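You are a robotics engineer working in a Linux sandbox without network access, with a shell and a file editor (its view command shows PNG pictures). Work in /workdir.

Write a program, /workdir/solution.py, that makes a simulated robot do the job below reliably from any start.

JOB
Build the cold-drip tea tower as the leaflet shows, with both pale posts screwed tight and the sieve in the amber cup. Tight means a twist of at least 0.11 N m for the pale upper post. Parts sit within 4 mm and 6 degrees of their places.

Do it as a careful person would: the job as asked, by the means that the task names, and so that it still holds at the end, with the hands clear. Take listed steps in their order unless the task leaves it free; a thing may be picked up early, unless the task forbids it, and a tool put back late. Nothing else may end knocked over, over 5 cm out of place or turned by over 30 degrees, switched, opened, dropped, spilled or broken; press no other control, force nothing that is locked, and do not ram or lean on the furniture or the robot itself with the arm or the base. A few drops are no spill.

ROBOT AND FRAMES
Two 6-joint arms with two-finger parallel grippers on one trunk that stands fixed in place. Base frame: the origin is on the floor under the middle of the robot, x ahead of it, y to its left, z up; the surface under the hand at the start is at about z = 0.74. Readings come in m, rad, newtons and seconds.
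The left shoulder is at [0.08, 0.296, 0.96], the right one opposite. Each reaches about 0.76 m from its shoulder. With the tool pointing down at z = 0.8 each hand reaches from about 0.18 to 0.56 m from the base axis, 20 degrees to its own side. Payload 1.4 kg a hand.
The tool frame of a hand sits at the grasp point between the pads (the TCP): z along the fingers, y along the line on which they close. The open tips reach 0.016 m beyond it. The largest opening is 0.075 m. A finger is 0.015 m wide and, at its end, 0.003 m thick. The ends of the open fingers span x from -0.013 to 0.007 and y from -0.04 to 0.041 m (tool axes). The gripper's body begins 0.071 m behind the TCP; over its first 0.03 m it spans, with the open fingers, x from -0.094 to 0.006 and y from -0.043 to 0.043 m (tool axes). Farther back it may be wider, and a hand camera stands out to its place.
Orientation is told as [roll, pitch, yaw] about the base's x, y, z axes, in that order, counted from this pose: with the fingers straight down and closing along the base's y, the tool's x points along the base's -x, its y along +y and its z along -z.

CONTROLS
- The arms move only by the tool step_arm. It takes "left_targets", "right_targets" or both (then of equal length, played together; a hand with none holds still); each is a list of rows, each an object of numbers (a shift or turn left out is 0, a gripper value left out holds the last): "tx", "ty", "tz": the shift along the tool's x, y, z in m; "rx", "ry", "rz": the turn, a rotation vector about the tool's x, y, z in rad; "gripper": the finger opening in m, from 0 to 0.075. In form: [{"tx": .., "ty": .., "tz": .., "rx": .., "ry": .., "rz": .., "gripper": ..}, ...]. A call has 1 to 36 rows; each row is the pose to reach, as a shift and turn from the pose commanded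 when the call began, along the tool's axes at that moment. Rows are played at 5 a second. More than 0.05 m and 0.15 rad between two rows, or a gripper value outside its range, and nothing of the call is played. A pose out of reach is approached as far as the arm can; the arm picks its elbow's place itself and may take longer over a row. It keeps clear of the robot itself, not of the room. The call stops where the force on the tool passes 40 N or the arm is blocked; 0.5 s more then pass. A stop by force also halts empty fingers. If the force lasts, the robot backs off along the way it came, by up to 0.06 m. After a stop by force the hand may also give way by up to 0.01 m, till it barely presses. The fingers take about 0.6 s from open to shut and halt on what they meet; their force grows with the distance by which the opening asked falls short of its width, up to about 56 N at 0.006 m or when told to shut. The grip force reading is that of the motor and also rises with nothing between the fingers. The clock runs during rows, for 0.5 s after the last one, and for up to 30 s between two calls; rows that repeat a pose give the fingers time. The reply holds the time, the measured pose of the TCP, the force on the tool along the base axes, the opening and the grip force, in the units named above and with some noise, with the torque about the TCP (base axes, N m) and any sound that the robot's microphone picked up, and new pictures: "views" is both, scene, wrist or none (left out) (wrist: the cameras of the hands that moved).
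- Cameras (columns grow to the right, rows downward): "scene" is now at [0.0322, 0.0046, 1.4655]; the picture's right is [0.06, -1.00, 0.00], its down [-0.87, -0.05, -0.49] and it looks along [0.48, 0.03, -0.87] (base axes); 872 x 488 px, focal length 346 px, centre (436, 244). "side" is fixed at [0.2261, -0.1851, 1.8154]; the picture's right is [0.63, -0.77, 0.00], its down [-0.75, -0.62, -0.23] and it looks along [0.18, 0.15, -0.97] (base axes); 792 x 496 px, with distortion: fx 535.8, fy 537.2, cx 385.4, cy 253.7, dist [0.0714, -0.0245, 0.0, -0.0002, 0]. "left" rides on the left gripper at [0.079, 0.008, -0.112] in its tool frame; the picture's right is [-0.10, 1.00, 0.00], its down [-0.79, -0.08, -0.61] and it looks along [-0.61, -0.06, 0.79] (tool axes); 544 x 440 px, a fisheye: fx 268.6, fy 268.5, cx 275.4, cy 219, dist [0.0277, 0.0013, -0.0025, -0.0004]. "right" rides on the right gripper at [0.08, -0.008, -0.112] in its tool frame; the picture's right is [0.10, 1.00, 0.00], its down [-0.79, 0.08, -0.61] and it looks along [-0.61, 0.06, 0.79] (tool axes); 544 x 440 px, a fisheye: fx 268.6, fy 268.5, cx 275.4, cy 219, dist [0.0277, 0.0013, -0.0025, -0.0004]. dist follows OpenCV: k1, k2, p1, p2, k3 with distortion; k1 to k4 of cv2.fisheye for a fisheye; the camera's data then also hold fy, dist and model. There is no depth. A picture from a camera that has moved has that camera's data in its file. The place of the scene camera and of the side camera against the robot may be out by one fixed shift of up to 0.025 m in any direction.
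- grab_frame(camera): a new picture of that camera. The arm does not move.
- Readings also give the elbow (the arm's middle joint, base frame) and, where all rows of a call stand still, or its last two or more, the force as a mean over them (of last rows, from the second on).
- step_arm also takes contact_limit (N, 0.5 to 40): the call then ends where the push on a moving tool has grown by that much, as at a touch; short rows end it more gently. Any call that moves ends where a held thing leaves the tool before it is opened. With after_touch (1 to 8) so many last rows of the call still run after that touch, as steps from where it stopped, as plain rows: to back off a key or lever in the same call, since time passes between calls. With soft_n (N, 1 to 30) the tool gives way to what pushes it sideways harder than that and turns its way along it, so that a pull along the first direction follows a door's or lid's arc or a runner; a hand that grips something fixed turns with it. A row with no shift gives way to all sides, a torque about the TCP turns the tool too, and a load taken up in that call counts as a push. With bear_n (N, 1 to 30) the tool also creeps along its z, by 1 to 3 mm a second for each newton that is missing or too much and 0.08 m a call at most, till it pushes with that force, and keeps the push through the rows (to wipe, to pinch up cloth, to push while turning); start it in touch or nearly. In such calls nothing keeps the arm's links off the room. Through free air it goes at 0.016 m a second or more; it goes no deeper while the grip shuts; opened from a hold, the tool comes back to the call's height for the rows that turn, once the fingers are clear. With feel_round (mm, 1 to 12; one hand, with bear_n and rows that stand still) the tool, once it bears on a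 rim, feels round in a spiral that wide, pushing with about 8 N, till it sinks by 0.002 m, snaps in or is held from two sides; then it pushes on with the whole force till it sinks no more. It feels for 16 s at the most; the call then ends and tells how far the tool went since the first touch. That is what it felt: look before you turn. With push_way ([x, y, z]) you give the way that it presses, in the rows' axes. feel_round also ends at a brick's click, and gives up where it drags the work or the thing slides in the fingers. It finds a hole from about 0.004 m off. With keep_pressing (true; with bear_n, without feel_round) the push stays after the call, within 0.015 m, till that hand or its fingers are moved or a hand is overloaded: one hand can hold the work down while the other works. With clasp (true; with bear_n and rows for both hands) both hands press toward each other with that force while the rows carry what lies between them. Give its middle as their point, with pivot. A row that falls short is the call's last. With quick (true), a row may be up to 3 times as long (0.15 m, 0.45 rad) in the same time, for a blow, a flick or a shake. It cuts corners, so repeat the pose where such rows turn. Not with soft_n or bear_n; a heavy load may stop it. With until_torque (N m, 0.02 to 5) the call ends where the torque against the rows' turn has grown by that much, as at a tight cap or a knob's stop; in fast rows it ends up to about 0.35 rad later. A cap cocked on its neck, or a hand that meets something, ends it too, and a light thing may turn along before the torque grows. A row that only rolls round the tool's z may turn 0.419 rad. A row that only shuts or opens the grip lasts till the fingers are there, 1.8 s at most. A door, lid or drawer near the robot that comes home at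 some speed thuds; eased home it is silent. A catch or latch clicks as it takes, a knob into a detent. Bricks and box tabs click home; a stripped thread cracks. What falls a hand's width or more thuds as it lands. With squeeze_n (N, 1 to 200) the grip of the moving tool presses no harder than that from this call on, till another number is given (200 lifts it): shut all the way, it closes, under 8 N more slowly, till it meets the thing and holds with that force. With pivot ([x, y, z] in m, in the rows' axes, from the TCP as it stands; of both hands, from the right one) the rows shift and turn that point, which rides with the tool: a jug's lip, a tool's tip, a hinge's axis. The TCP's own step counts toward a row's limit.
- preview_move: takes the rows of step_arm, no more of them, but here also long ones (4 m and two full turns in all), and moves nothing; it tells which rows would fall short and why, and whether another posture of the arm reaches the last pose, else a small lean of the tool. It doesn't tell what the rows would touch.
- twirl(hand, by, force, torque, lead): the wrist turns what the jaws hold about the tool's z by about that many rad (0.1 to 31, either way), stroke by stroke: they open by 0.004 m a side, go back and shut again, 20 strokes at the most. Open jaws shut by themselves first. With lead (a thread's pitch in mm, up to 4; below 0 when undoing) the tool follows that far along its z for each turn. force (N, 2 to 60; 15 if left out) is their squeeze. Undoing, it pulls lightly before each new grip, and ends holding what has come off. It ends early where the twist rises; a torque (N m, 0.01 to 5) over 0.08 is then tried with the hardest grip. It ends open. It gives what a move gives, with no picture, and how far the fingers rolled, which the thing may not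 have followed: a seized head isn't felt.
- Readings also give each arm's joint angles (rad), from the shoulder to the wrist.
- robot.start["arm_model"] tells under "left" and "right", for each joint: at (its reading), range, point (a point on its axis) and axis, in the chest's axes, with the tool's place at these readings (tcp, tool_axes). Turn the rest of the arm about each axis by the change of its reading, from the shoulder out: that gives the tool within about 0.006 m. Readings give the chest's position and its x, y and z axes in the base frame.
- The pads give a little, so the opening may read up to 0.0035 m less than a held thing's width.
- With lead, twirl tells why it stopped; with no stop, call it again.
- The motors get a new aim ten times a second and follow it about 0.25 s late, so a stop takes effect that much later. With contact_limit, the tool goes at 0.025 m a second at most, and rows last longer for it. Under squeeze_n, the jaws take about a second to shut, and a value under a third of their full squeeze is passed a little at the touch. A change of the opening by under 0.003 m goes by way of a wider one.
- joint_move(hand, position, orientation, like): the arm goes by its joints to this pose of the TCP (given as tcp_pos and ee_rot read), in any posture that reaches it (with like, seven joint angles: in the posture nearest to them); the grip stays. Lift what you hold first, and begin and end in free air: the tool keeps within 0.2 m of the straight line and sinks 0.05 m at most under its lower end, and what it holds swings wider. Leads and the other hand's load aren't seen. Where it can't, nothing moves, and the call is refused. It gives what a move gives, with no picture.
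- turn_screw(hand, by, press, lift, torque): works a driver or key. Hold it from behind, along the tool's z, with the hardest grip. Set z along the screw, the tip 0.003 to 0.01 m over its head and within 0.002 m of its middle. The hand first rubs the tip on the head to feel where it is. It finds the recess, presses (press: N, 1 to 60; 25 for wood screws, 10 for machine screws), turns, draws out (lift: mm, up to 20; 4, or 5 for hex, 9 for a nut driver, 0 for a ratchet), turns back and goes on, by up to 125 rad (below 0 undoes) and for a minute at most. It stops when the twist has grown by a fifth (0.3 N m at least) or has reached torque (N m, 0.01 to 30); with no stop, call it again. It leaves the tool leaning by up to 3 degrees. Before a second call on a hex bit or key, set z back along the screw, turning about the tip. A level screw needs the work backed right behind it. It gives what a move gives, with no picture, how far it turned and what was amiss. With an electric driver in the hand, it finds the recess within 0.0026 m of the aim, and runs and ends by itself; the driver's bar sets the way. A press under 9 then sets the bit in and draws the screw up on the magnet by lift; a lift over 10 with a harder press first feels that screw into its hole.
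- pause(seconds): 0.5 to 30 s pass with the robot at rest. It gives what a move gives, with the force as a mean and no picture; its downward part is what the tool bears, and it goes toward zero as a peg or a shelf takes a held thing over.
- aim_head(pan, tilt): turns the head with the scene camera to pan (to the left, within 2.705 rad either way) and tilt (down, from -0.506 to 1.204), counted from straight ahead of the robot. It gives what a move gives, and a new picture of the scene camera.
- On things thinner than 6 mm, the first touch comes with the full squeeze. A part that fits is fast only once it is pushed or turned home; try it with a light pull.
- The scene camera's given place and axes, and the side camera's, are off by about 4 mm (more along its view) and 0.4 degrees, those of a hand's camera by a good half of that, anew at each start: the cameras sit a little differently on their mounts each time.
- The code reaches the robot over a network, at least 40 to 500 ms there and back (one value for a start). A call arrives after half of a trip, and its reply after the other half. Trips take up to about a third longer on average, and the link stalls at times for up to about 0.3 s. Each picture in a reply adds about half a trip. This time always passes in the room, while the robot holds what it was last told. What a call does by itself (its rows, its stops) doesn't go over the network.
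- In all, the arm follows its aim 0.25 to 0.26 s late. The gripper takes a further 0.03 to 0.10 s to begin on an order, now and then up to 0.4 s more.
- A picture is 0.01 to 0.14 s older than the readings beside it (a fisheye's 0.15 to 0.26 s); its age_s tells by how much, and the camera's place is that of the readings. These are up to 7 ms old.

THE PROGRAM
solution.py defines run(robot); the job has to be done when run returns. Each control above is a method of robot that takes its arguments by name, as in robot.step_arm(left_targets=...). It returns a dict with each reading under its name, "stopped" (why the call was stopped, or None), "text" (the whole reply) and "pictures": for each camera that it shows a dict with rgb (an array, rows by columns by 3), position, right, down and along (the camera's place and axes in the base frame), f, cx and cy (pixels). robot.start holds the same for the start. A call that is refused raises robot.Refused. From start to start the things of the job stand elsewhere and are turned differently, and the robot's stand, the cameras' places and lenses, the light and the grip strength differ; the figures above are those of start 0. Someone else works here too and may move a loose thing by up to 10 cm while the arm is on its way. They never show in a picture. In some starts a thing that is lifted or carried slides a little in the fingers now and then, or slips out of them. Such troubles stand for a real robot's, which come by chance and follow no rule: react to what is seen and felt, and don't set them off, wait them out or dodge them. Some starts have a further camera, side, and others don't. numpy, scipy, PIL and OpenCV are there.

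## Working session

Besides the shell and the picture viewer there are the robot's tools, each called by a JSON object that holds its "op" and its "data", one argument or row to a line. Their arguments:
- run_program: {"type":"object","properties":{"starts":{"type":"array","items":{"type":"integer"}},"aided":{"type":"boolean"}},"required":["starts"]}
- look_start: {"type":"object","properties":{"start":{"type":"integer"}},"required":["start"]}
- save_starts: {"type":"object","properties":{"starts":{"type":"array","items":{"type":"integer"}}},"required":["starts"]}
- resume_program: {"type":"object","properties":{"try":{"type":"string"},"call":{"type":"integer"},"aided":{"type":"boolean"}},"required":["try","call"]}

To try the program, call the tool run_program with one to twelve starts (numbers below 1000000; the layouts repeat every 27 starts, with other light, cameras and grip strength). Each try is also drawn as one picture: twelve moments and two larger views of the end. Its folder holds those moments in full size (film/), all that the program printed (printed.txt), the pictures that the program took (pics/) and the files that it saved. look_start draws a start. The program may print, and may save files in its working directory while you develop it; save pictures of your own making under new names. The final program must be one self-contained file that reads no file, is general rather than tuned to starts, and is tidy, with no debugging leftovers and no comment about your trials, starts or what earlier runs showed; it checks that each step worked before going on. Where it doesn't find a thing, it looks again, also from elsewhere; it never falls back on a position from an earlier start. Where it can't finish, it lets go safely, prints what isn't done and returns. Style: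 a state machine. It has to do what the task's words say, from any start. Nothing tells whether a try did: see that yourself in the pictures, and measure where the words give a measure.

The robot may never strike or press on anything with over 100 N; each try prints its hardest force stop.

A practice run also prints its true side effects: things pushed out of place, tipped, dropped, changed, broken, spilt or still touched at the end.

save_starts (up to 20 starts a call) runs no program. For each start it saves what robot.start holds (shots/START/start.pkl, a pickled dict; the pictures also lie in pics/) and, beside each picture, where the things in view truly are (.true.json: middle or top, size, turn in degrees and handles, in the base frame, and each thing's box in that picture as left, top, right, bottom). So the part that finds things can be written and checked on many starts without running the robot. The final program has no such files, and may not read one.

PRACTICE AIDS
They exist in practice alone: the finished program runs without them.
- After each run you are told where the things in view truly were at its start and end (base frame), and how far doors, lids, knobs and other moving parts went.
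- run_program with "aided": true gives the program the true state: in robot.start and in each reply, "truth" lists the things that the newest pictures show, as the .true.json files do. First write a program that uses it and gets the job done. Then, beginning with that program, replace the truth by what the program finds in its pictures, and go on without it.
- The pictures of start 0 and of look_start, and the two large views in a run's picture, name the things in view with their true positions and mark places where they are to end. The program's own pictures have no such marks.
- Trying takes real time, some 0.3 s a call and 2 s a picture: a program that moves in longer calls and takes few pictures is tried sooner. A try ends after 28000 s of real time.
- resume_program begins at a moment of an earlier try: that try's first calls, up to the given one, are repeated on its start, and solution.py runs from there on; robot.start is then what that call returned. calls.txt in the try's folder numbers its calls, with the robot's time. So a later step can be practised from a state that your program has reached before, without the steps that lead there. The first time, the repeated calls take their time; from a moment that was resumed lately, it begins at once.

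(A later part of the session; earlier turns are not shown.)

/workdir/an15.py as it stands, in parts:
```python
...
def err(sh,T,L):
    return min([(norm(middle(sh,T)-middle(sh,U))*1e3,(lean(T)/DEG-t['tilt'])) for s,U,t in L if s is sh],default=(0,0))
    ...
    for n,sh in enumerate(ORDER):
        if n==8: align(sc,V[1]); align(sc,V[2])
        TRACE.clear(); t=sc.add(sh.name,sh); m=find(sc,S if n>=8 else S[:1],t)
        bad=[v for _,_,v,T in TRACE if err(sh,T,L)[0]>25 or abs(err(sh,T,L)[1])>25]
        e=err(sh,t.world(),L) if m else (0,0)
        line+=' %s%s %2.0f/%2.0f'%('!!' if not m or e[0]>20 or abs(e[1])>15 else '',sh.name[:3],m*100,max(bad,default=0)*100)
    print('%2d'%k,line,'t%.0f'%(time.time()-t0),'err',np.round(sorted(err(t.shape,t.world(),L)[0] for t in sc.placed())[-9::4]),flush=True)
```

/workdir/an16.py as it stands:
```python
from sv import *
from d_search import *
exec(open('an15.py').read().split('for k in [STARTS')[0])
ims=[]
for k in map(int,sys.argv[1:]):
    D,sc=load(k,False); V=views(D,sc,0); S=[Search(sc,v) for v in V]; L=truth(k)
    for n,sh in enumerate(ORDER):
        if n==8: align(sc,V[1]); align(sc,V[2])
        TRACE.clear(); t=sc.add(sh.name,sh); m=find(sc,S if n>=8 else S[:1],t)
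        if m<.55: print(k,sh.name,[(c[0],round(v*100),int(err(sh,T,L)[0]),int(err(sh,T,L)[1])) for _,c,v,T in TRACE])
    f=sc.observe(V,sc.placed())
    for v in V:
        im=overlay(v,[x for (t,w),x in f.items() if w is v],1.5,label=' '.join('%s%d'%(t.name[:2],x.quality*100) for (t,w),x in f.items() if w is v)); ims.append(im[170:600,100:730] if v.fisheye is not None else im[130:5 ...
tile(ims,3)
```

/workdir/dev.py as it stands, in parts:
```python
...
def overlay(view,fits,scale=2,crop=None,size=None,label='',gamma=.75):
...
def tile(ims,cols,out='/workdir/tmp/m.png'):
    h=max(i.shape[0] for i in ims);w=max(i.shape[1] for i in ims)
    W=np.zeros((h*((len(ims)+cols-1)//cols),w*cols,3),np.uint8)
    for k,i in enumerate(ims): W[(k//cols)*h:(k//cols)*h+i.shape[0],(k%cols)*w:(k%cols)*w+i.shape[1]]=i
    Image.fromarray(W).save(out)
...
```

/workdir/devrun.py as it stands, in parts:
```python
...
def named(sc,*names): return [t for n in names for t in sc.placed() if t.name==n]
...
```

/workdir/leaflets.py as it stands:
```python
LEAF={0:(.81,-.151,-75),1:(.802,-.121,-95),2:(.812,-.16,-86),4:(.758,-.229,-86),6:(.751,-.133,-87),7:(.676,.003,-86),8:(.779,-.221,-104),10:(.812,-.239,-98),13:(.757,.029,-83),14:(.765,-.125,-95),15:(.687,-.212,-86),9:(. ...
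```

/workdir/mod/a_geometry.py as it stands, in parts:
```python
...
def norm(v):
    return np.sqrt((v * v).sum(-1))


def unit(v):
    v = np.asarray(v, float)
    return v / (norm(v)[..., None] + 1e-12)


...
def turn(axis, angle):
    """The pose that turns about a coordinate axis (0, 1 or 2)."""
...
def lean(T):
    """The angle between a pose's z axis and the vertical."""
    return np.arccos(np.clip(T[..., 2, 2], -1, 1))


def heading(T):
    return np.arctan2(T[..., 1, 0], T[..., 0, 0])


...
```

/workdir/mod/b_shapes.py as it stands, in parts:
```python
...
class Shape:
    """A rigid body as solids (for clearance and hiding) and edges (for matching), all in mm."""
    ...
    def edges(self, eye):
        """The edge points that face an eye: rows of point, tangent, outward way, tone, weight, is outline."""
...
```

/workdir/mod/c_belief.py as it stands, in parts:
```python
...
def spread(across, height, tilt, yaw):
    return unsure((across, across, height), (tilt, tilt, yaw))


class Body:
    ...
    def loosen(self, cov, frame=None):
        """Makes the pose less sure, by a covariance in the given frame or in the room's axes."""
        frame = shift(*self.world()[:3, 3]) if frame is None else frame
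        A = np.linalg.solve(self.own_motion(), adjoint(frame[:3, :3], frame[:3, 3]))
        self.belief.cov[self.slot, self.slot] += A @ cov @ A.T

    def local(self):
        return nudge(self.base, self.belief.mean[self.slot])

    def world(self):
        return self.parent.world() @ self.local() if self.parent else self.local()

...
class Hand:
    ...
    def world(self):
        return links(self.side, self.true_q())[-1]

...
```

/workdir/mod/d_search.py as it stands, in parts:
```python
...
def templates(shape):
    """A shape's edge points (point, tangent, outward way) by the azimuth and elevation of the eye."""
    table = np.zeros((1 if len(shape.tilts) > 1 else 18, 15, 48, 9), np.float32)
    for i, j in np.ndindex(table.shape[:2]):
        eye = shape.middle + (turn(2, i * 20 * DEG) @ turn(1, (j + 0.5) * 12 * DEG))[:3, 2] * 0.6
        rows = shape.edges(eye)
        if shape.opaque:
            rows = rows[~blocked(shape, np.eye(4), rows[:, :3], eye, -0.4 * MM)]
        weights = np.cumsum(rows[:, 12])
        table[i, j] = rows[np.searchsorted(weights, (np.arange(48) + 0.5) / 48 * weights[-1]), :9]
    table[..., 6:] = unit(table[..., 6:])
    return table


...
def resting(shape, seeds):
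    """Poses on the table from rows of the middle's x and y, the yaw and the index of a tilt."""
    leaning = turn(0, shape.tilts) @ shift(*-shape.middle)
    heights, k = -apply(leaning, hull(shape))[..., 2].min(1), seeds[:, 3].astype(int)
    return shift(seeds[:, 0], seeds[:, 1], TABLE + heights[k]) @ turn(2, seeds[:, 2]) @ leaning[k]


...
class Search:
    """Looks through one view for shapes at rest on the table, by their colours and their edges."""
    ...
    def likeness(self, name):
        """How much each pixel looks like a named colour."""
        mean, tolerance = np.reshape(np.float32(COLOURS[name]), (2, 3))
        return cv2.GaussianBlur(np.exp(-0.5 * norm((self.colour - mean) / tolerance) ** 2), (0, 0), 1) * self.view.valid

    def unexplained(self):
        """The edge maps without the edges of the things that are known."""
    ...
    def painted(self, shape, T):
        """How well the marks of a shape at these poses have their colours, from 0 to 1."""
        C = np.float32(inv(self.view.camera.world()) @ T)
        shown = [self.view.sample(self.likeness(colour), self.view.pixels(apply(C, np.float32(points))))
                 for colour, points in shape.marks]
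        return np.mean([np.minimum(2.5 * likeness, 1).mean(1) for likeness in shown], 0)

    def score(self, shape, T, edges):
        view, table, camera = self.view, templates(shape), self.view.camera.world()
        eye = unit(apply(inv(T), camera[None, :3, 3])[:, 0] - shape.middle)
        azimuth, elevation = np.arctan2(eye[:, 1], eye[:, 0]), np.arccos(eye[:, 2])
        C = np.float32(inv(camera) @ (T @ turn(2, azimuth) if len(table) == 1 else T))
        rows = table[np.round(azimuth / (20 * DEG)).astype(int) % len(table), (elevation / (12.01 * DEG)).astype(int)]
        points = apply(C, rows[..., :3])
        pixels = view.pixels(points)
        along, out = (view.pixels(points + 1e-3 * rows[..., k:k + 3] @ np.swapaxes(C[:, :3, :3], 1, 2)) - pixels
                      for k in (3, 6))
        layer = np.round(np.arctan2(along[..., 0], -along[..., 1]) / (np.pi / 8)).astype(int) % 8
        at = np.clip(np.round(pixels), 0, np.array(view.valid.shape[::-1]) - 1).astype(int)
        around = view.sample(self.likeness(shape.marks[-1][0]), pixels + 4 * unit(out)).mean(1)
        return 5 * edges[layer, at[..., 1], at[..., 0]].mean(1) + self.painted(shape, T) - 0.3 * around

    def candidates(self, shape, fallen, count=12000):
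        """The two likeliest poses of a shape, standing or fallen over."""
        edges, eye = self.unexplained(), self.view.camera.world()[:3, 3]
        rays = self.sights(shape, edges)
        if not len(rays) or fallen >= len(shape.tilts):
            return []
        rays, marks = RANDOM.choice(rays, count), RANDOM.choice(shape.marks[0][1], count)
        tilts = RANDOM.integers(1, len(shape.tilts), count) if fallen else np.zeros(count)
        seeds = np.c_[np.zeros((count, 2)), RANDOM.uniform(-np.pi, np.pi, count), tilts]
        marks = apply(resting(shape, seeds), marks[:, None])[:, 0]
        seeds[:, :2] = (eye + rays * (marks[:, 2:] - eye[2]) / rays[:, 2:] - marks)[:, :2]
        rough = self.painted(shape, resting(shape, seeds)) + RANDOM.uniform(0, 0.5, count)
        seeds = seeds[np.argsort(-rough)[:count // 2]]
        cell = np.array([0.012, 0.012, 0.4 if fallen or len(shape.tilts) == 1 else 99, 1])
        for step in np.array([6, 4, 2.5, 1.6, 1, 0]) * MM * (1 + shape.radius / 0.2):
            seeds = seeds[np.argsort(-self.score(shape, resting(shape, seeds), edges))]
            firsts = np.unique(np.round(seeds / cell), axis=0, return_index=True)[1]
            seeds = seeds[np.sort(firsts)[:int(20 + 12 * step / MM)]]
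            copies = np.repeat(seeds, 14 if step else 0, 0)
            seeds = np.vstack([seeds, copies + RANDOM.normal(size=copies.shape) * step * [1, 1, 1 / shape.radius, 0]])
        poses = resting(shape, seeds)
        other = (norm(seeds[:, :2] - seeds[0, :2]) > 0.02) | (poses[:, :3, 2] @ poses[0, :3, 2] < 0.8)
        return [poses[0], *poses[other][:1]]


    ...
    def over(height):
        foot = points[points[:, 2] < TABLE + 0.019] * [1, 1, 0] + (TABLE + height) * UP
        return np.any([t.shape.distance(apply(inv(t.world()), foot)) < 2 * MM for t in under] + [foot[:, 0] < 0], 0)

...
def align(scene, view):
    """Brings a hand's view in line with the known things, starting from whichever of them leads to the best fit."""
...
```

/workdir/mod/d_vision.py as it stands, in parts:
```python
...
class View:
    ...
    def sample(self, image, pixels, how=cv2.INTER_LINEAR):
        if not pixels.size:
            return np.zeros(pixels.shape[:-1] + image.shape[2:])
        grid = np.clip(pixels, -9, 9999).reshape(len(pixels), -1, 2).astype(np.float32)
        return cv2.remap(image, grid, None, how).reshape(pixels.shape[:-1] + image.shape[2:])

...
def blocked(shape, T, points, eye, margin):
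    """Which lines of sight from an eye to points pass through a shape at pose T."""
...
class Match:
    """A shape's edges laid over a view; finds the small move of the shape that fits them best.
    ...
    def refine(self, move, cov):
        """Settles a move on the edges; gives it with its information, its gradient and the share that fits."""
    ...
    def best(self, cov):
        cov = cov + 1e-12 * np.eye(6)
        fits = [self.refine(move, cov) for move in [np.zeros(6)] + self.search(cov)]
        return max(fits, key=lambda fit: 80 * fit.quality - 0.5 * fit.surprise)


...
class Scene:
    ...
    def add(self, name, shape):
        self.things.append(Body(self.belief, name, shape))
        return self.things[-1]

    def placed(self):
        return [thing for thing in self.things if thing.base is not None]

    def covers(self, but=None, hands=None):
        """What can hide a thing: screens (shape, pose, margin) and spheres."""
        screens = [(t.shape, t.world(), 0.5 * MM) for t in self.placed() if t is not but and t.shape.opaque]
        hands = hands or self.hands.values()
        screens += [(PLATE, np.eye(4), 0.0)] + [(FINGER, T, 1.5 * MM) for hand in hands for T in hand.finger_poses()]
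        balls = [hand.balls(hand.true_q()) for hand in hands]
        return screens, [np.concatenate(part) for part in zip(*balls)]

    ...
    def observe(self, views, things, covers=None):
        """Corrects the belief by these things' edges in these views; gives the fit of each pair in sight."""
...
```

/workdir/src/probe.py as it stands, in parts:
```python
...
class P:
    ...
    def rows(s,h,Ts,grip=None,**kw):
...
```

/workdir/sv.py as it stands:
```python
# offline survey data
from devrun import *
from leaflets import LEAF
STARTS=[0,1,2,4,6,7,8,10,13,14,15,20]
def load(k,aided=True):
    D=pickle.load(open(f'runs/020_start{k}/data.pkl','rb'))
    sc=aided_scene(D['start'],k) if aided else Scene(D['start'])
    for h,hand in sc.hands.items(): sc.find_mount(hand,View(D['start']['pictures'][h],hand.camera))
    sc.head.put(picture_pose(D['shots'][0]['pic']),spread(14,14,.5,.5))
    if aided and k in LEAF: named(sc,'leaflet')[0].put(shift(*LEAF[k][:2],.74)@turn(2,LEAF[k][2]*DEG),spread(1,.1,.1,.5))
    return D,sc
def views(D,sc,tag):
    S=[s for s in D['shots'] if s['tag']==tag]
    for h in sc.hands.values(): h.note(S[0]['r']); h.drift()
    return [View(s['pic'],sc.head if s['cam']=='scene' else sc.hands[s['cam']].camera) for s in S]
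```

View /workdir/tmp/m.png

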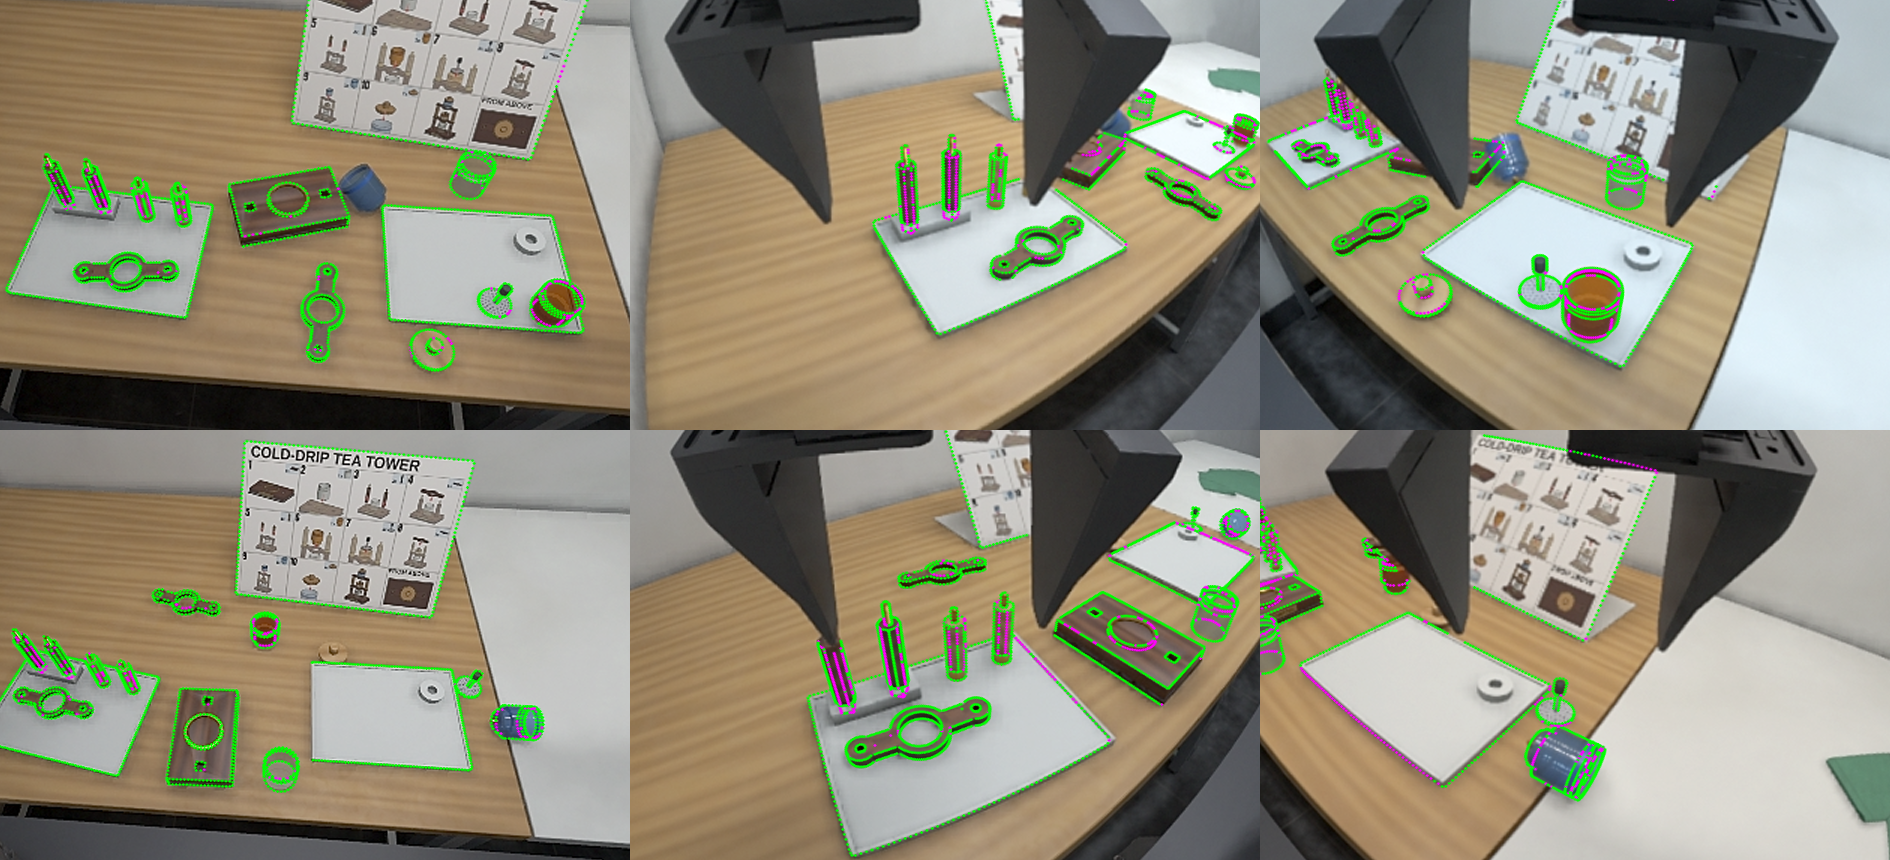

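```bash
cd /workdir; python3 - <<'E'
p='mod/d_search.py'; s=open(p).read()
s=s.replace('''    """A shape's edge points (point, tangent, outward way) by the azimuth and elevation of the eye."""
    table = np.zeros((1 if len(shape.tilts) > 1 else 18, 15, 48, 9), np.float32)''','''    """A shape's edges, as Shape.edges gives them, by the azimuth and elevation of the eye."""
    table = np.zeros((1 if len(shape.tilts) > 1 else 18, 15, 48, 14), np.float32)''')
s=s.replace('''weights[-1]), :9]
    table[..., 6:] = unit(table[..., 6:])
''','''weights[-1])]
        outside = unit(table[i, j, :, 6:9]) * 3 * MM + table[i, j, :, :3]
        table[i, j, :, 13] *= ~blocked(shape, np.eye(4), 2 * outside - eye, eye, 0.0)
''')
s=s.replace('''        around = view.sample(self.likeness(shape.marks[-1][0]), pixels + 4 * unit(out)).mean(1)
        return 5 * edges[layer, at[..., 1], at[..., 0]].mean(1) + self.painted(shape, T) - 0.3 * around
''','''        inner, outer = (view.sample(self.likeness(shape.marks[-1][0]), pixels + k * unit(out)) for k in (-2.5, 3))
        contrast = ((inner - outer) * rows[..., 13]).sum(1) / (rows[..., 13].sum(1) + 1)
        return 5 * edges[layer, at[..., 1], at[..., 0]].mean(1) + self.painted(shape, T) + contrast
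''')
s=s.replace('''        """The two likeliest poses of a shape, standing or fallen over."""''','''        """The likeliest poses of a shape, standing or fallen over."""''')
s=s.replace('''        poses = resting(shape, seeds)
        other = (norm(seeds[:, :2] - seeds[0, :2]) > 0.02) | (poses[:, :3, 2] @ poses[0, :3, 2] < 0.8)
        return [poses[0], *poses[other][:1]]
''','''        poses, chosen = resting(shape, seeds), []
        scores = self.score(shape, poses, edges)
        left = scores > scores[0] - 0.5
        while left.any() and len(chosen) < 4:
            k = left.argmax()
            chosen.append(poses[k])
            left &= (norm(seeds[:, :2] - seeds[k, :2]) > 0.02) | (poses[:, :3, 2] @ poses[k, :3, 2] < 0.9)
        return chosen
''')
s+='''

def mount_fixture(scene, views, fixture):
    """Puts the rack or the stand on the board, and the way round, at which it shows best."""
    def quality(board, way):
        T = board.world() @ turn(2, way)
        matches = [Match(view, fixture.shape, T, *scene.covers(fixture)) for view in views]
        return sum((m.best(spread(1, 1, 0.5, 0.5)).quality - 0.4) * m.share for m in matches if m.usable)

    options = [(t, way) for t in scene.placed() if t.shape is BOARD for way in (0, np.pi)]
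    if options:
        board, way = max(options, key=lambda option: quality(*option))
        fixture.put(board.world() @ turn(2, way), spread(0.5, 0.1, 0, 0.2), board)
'''
open(p,'w').write(s)
for f in ('an15.py','an16.py'):
    s=open(f).read()
    s=s.replace("if n==8: align(sc,V[1]); align(sc,V[2])","if n==8: align(sc,V[1]); align(sc,V[2]); [mount_fixture(sc,V,sc.add(x.name,x)) for x in (RACK,STAND)]").replace("e[0]>20 or","e[0]>(20 if n>=8 else 45) or").replace("err(sh,T,L)[0]>25 or","err(sh,T,L)[0]>45 or")
    s=s.replace("for t in sc.placed())[-9::4])","for t in sc.placed())[-9::4]),[round(heading(t.world())/DEG) for t in named(sc,'rack','stand')]")
    open(f,'w').write(s)
E
export OMP_NUM_THREADS=1; python3 -W ignore an15.py 0 1 2 3 4 5 > tmp/a.txt & python3 -W ignore an15.py 6 7 8 9 10 11 > tmp/b.txt; wait; cat tmp/a.txt tmp/b.txt;  python3 -W ignore an16.py 10 14
```

```text
 0  pli 76/ 0 boa 77/ 0 boa 76/ 0 lea 82/ 0 yok 80/ 0 yok 77/ 0 dar 66/59 dar 67/60 blu 62/35 amb 63/25 pal 67/35 pal 65/43 bea 64/45 sie 73/30 lid 56/35 t40 err [5. 6. 7.] [-90, -90]
 1  pli 73/ 0 boa 77/ 0 boa 68/ 0 lea 71/ 0 yok 77/ 0 yok 67/ 0 dar 60/53 dar 59/55 blu 61/36 amb 66/43 pal 67/41 pal 66/52 bea 60/35 sie 68/26 lid 55/48 t19 err [11. 12. 13.] [-103, -90]
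 2  pli 79/ 0 boa 81/ 0 boa 78/ 0 lea 79/ 0 yok 81/ 0 yok 79/ 0 dar 68/58 dar 65/58 blu 51/32 amb 62/33 pal 70/27 pal 67/30 bea 67/41 sie 77/40 lid 50/35 t17 err [4. 5. 7.] [-90, -97]
 4  pli 78/ 0 boa 88/ 0 boa 80/ 0 lea 78/ 0 yok 82/ 0 yok 80/ 0 dar 71/57 dar 64/55 blu 56/32 amb 65/27 pal 69/34 pal 71/34 bea 63/32 sie 81/42 lid 58/50 t18 err [ 9.  9. 11.] [-104, -90]
 6  pli 74/ 0 boa 83/ 0 boa 73/ 0 lea 77/ 0 yok 76/ 0 yok 70/ 0 dar 66/56 dar 63/57 blu 65/28 amb 66/27 pal 72/39 pal 69/32 bea 65/33 sie 81/-4 lid 67/62 t13 err [ 5.  8. 10.] [-90, -90]
 7  pli 73/ 0 boa 83/ 0 !!boa  0/43 lea 79/ 0 yok 70/ 0 yok 66/ 0 dar 63/53 dar 61/48 blu 58/42 !!amb  0/29 pal 70/32 pal 68/32 bea 67/34 sie 65/25 lid 57/36 t23 err [ 7.  9. 10.] [-92, -92]
 8  pli 74/ 0 boa 80/ 0 boa 78/ 0 lea 78/ 0 yok 77/ 0 yok 79/ 0 dar 69/55 dar 67/55 blu 62/23 amb 63/26 pal 74/34 pal 68/35 bea 62/33 sie 83/20 lid 58/45 t39 err [5. 6. 7.] [-89, -90]
10  pli 74/ 0 boa 84/ 0 boa 77/ 0 lea 80/ 0 yok 81/ 0 yok 79/ 0 dar 71/61 dar 68/56 blu 48/42 amb 63/21 pal 67/34 pal 72/41 bea 72/41 sie 69/27 lid 61/38 t18 err [10. 11. 14.] [-94, -89]
13  pli 78/ 0 boa 83/ 0 boa 75/ 0 lea 82/ 0 yok 82/ 0 yok 47/ 0 dar 68/59 dar 66/54 blu 64/26 amb 62/32 pal 70/37 pal 67/40 bea 69/44 sie 80/20 lid 65/48 t15 err [5. 6. 7.] [-90, -86]
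14  pli 75/ 0 boa 78/ 0 boa 73/ 0 lea 77/ 0 yok 76/ 0 yok 69/ 0 dar 62/58 dar 61/52 blu 65/34 amb 62/44 pal 73/37 pal 72/25 bea 63/36 sie 78/29 !!lid  0/44 t19 err [3. 4. 6.] [-99, -89]
15  pli 80/ 0 boa 87/ 0 boa 80/46 lea 83/ 0 yok 84/ 0 yok 60/ 0 dar 70/59 dar 70/56 blu 57/32 amb 68/38 pal 69/46 pal 66/44 bea 59/31 sie 82/29 lid 61/47 t20 err [ 6.  8. 10.] [-89, -81]
20  pli 76/ 0 boa 78/ 0 boa 69/ 0 lea 80/ 0 yok 79/ 0 yok 79/ 0 dar 69/59 dar 66/57 blu 67/36 amb 67/30 pal 75/33 pal 71/25 bea 65/31 sie 80/34 lid 64/57 t12 err [5. 8. 9.] [-86, -96]
10 blue flask [('s', 34, 11, -50), ('s', 23, 23, -50), ('s', 43, 9, 39), ('s', 32, 26, 6), ('s', 48, 11, -6), ('s', 33, 4, -14), ('l', 27, 25, -50), ('l', 27, 11, -50), ('l', 32, 18, -50), ('l', 18, 21, -50), ('l', 30, 8, 20), ('l', 17, 22, 34), ('r', 33, 8, -50), ('r', 30, 19, -50), ('r', 43, 12, 34), ('r', 39, 15, -20)]
14 lid [('s', 27, 865, -5), ('s', 18, 399, -5), ('s', 34, 354, -5), ('s', 40, 368, -4), ('s', 22, 896, 137), ('s', 23, 338, 175), ('l', 30, 389, -5), ('l', 34, 367, -5), ('l', 26, 880, -5), ('l', 40, 329, -5), ('l', 36, 328, 137), ('l', 40, 313, 131), ('l', 25, 741, 137), ('r', 16, 808, -5), ('r', 29, 275, -5), ('r', 17, 831, -5), ('r', 41, 705, 139), ('r', 32, 755, 135), ('r', 35, 800, 132)]
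```

```bash
cd /workdir; cat > an14.py <<'E'
from sv import *
from d_search import *
ims=[]
for a in sys.argv[1:]:
    k,vi,nm=a.split(','); D,sc=load(int(k)); V=views(D,sc,0); sc.observe(V,named(sc,'plinth','board','yoke')); v=V[int(vi)]
    ts=named(sc,nm)[:1]; sh=ts[0].shape; ts[0].loosen(spread(2,1,3,1)); sc.observe(V,ts); T0=ts[0].world()
    for t in ts: t.base=None
    S=Search(sc,v); C=S.candidates(sh,False); E=S.unexplained()
    for T in ([T0]+C+[None]*3)[:4]:
        m=T is not None and Match(v,sh,T,[],(np.zeros((0,3)),np.zeros(0)))
        if not m or not m.usable: ims.append(np.zeros((9,9,3),np.uint8)); continue
        f=m.refine(np.zeros(6),spread(.1,.1,.1,.1)); w=max(66,np.ptp(f.pixels,axis=0).max()+10); ims.append(overlay(v,[f],198/w,size=(w,w),label='%.2f p%.2f q%.2f t%d'%(S.score(sh,T[None],E)[0],S.painted(sh,T[None])[0],f.quality,lean(T)/DEG)))
tile(ims,8)
E
OMP_NUM_THREADS=1 python3 -W ignore an14.py 14,0,lid 2,0,lid "7,0,amber cup" "7,2,amber cup" 7,0,board "2,0,blue flask"
```

```text
Traceback (most recent call last):
  File "/workdir/an14.py", line 8, in <module>
    S=Search(sc,v); C=S.candidates(sh,False); E=S.unexplained()
                      ~~~~~~~~~~~~^^^^^^^^^^
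  File "/workdir/mod/d_search.py", line 109, in candidates
    edges, eye = self.unexplained(), self.view.camera.world()[:3, 3]
                 ~~~~~~~~~~~~~~~~^^
  File "/workdir/mod/d_search.py", line 66, in unexplained
    T = thing.world()
  File "/workdir/mod/c_belief.py", line 64, in world
    return self.parent.world() @ self.local() if self.parent else self.local()
           ~~~~~~~~~~~~~~~~~^^
  File "/workdir/mod/c_belief.py", line 64, in world
    return self.parent.world() @ self.local() if self.parent else self.local()
                                                                  ~~~~~~~~~~^^
  File "/workdir/mod/c_belief.py", line 61, in local
    return nudge(self.base, self.belief.mean[self.slot])
  File "/workdir/mod/a_geometry.py", line 79, in nudge
    return pose(twist(v)[..., :3, :3] @ T[:3, :3], T[:3, 3] + v[..., :3])
                                        ~^^^^^^^^
TypeError: 'NoneType' object is not subscriptable
```

View /workdir/tmp/m.png

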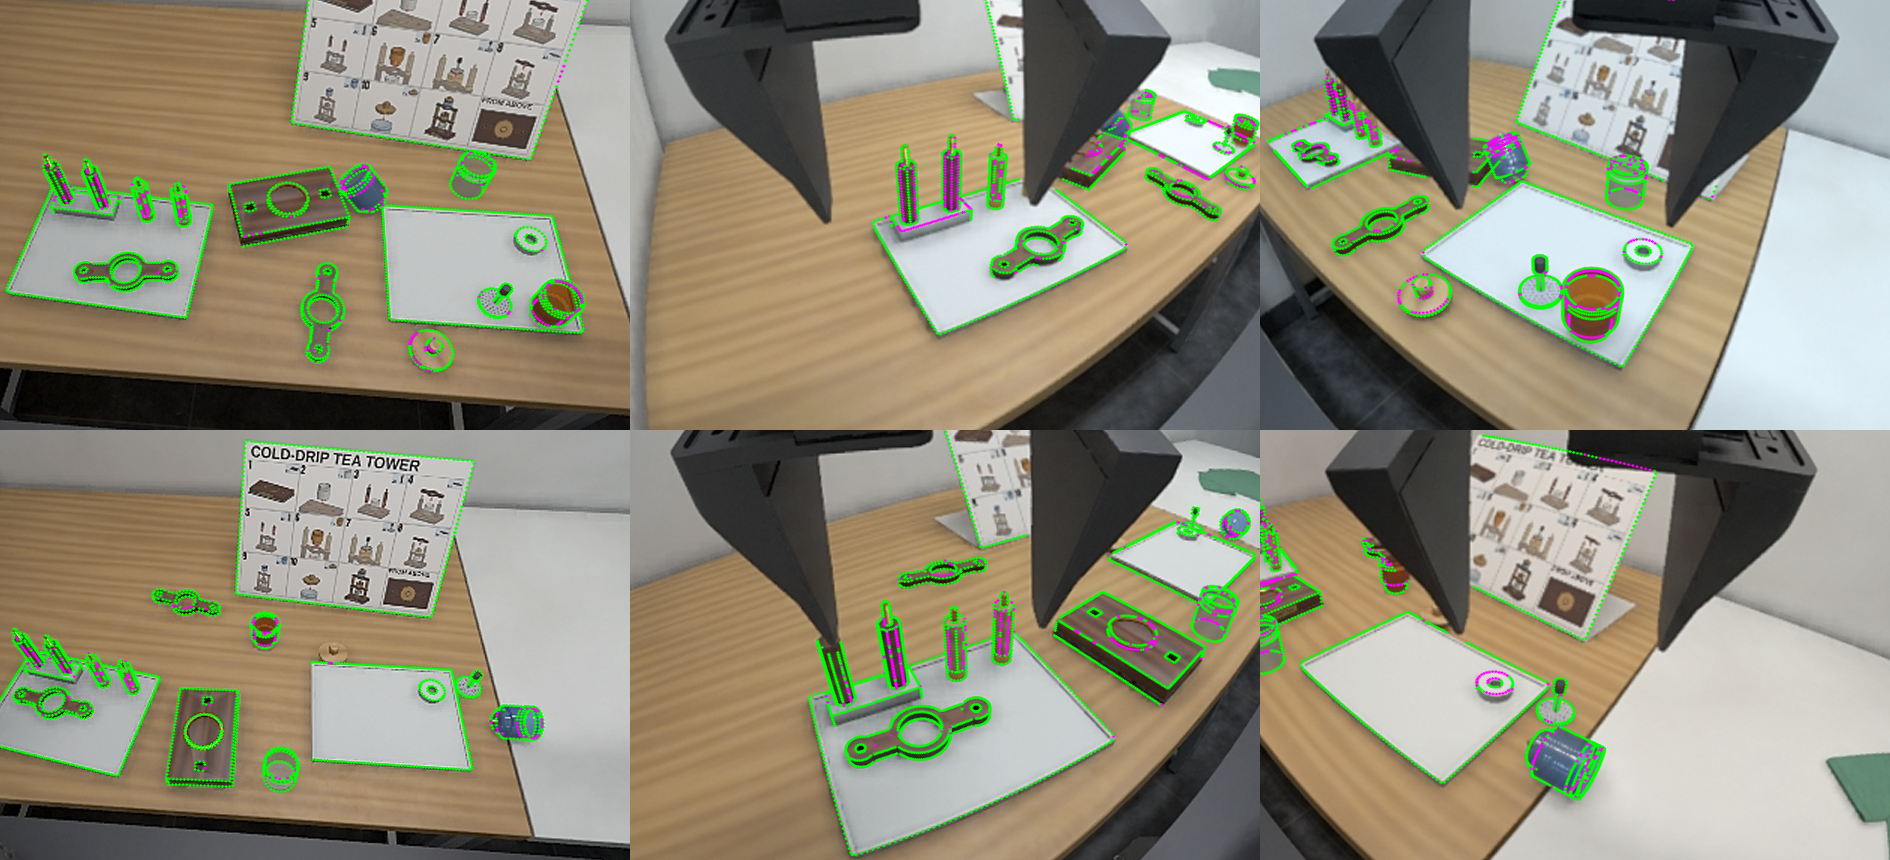

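```bash
cd /workdir; python3 - <<'E'
p='mod/d_vision.py'; s=open(p).read()
s=s.replace("return [thing for thing in self.things if thing.base is not None]","return [thing for thing in self.things if thing.known()]")
open(p,'w').write(s)
p='mod/c_belief.py'; s=open(p).read()
s=s.replace('''    def local(self):
''','''    def known(self):
        return self.base is not None and (not isinstance(self.parent, Body) or self.parent.known())

    def local(self):
''')
open(p,'w').write(s)
E
OMP_NUM_THREADS=1 python3 -W ignore an14.py 14,0,lid 2,0,lid "7,0,amber cup" "7,2,amber cup" 7,0,board "2,0,blue flask"
```

```text
(no output)
```

View /workdir/tmp/m.png

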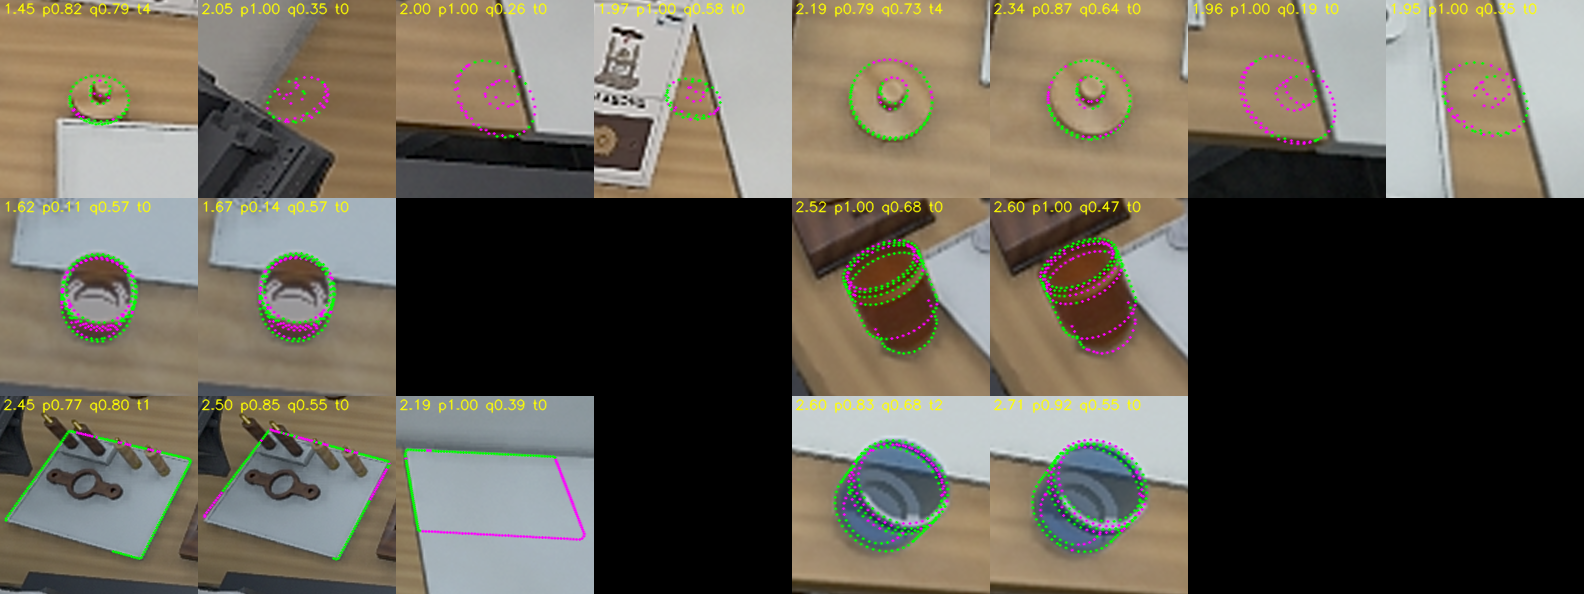

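```bash
cd /workdir; wc -l mod/*.py *.py
```

```text
   147 mod/a_geometry.py
   177 mod/b_parts.py
   187 mod/b_shapes.py
   160 mod/c_belief.py
   224 mod/d_search.py
   257 mod/d_vision.py
    78 mod/dims.py
   184 mod/e_plan.py
   105 mod/f_motion.py
   164 mod/g_skills.py
    11 an1.py
    10 an10.py
    23 an11.py
    13 an12.py
    20 an13.py
    13 an14.py
    18 an15.py
    14 an16.py
    11 an2.py
    34 an3.py
    28 an4.py
    10 an5.py
    18 an6.py
    25 an7.py
    11 an8.py
    15 an9.py
    13 crop.py
    42 dev.py
    34 devkit.py
    38 devrun.py
    26 exp1.py
    17 exp2.py
    16 exp3.py
    26 exp4.py
    29 exp5.py
    16 exp6.py
    14 exp7.py
    20 fake.py
    28 fing.py
    34 fing2.py
    19 kin0.py
     1 leaflets.py
    58 meas.py
    30 meas0.py
    20 mont.py
    10 ov.py
     7 showp.py
    12 shw.py
     2 solution.py
    15 sv.py
     9 tab.py
  2493 total
```

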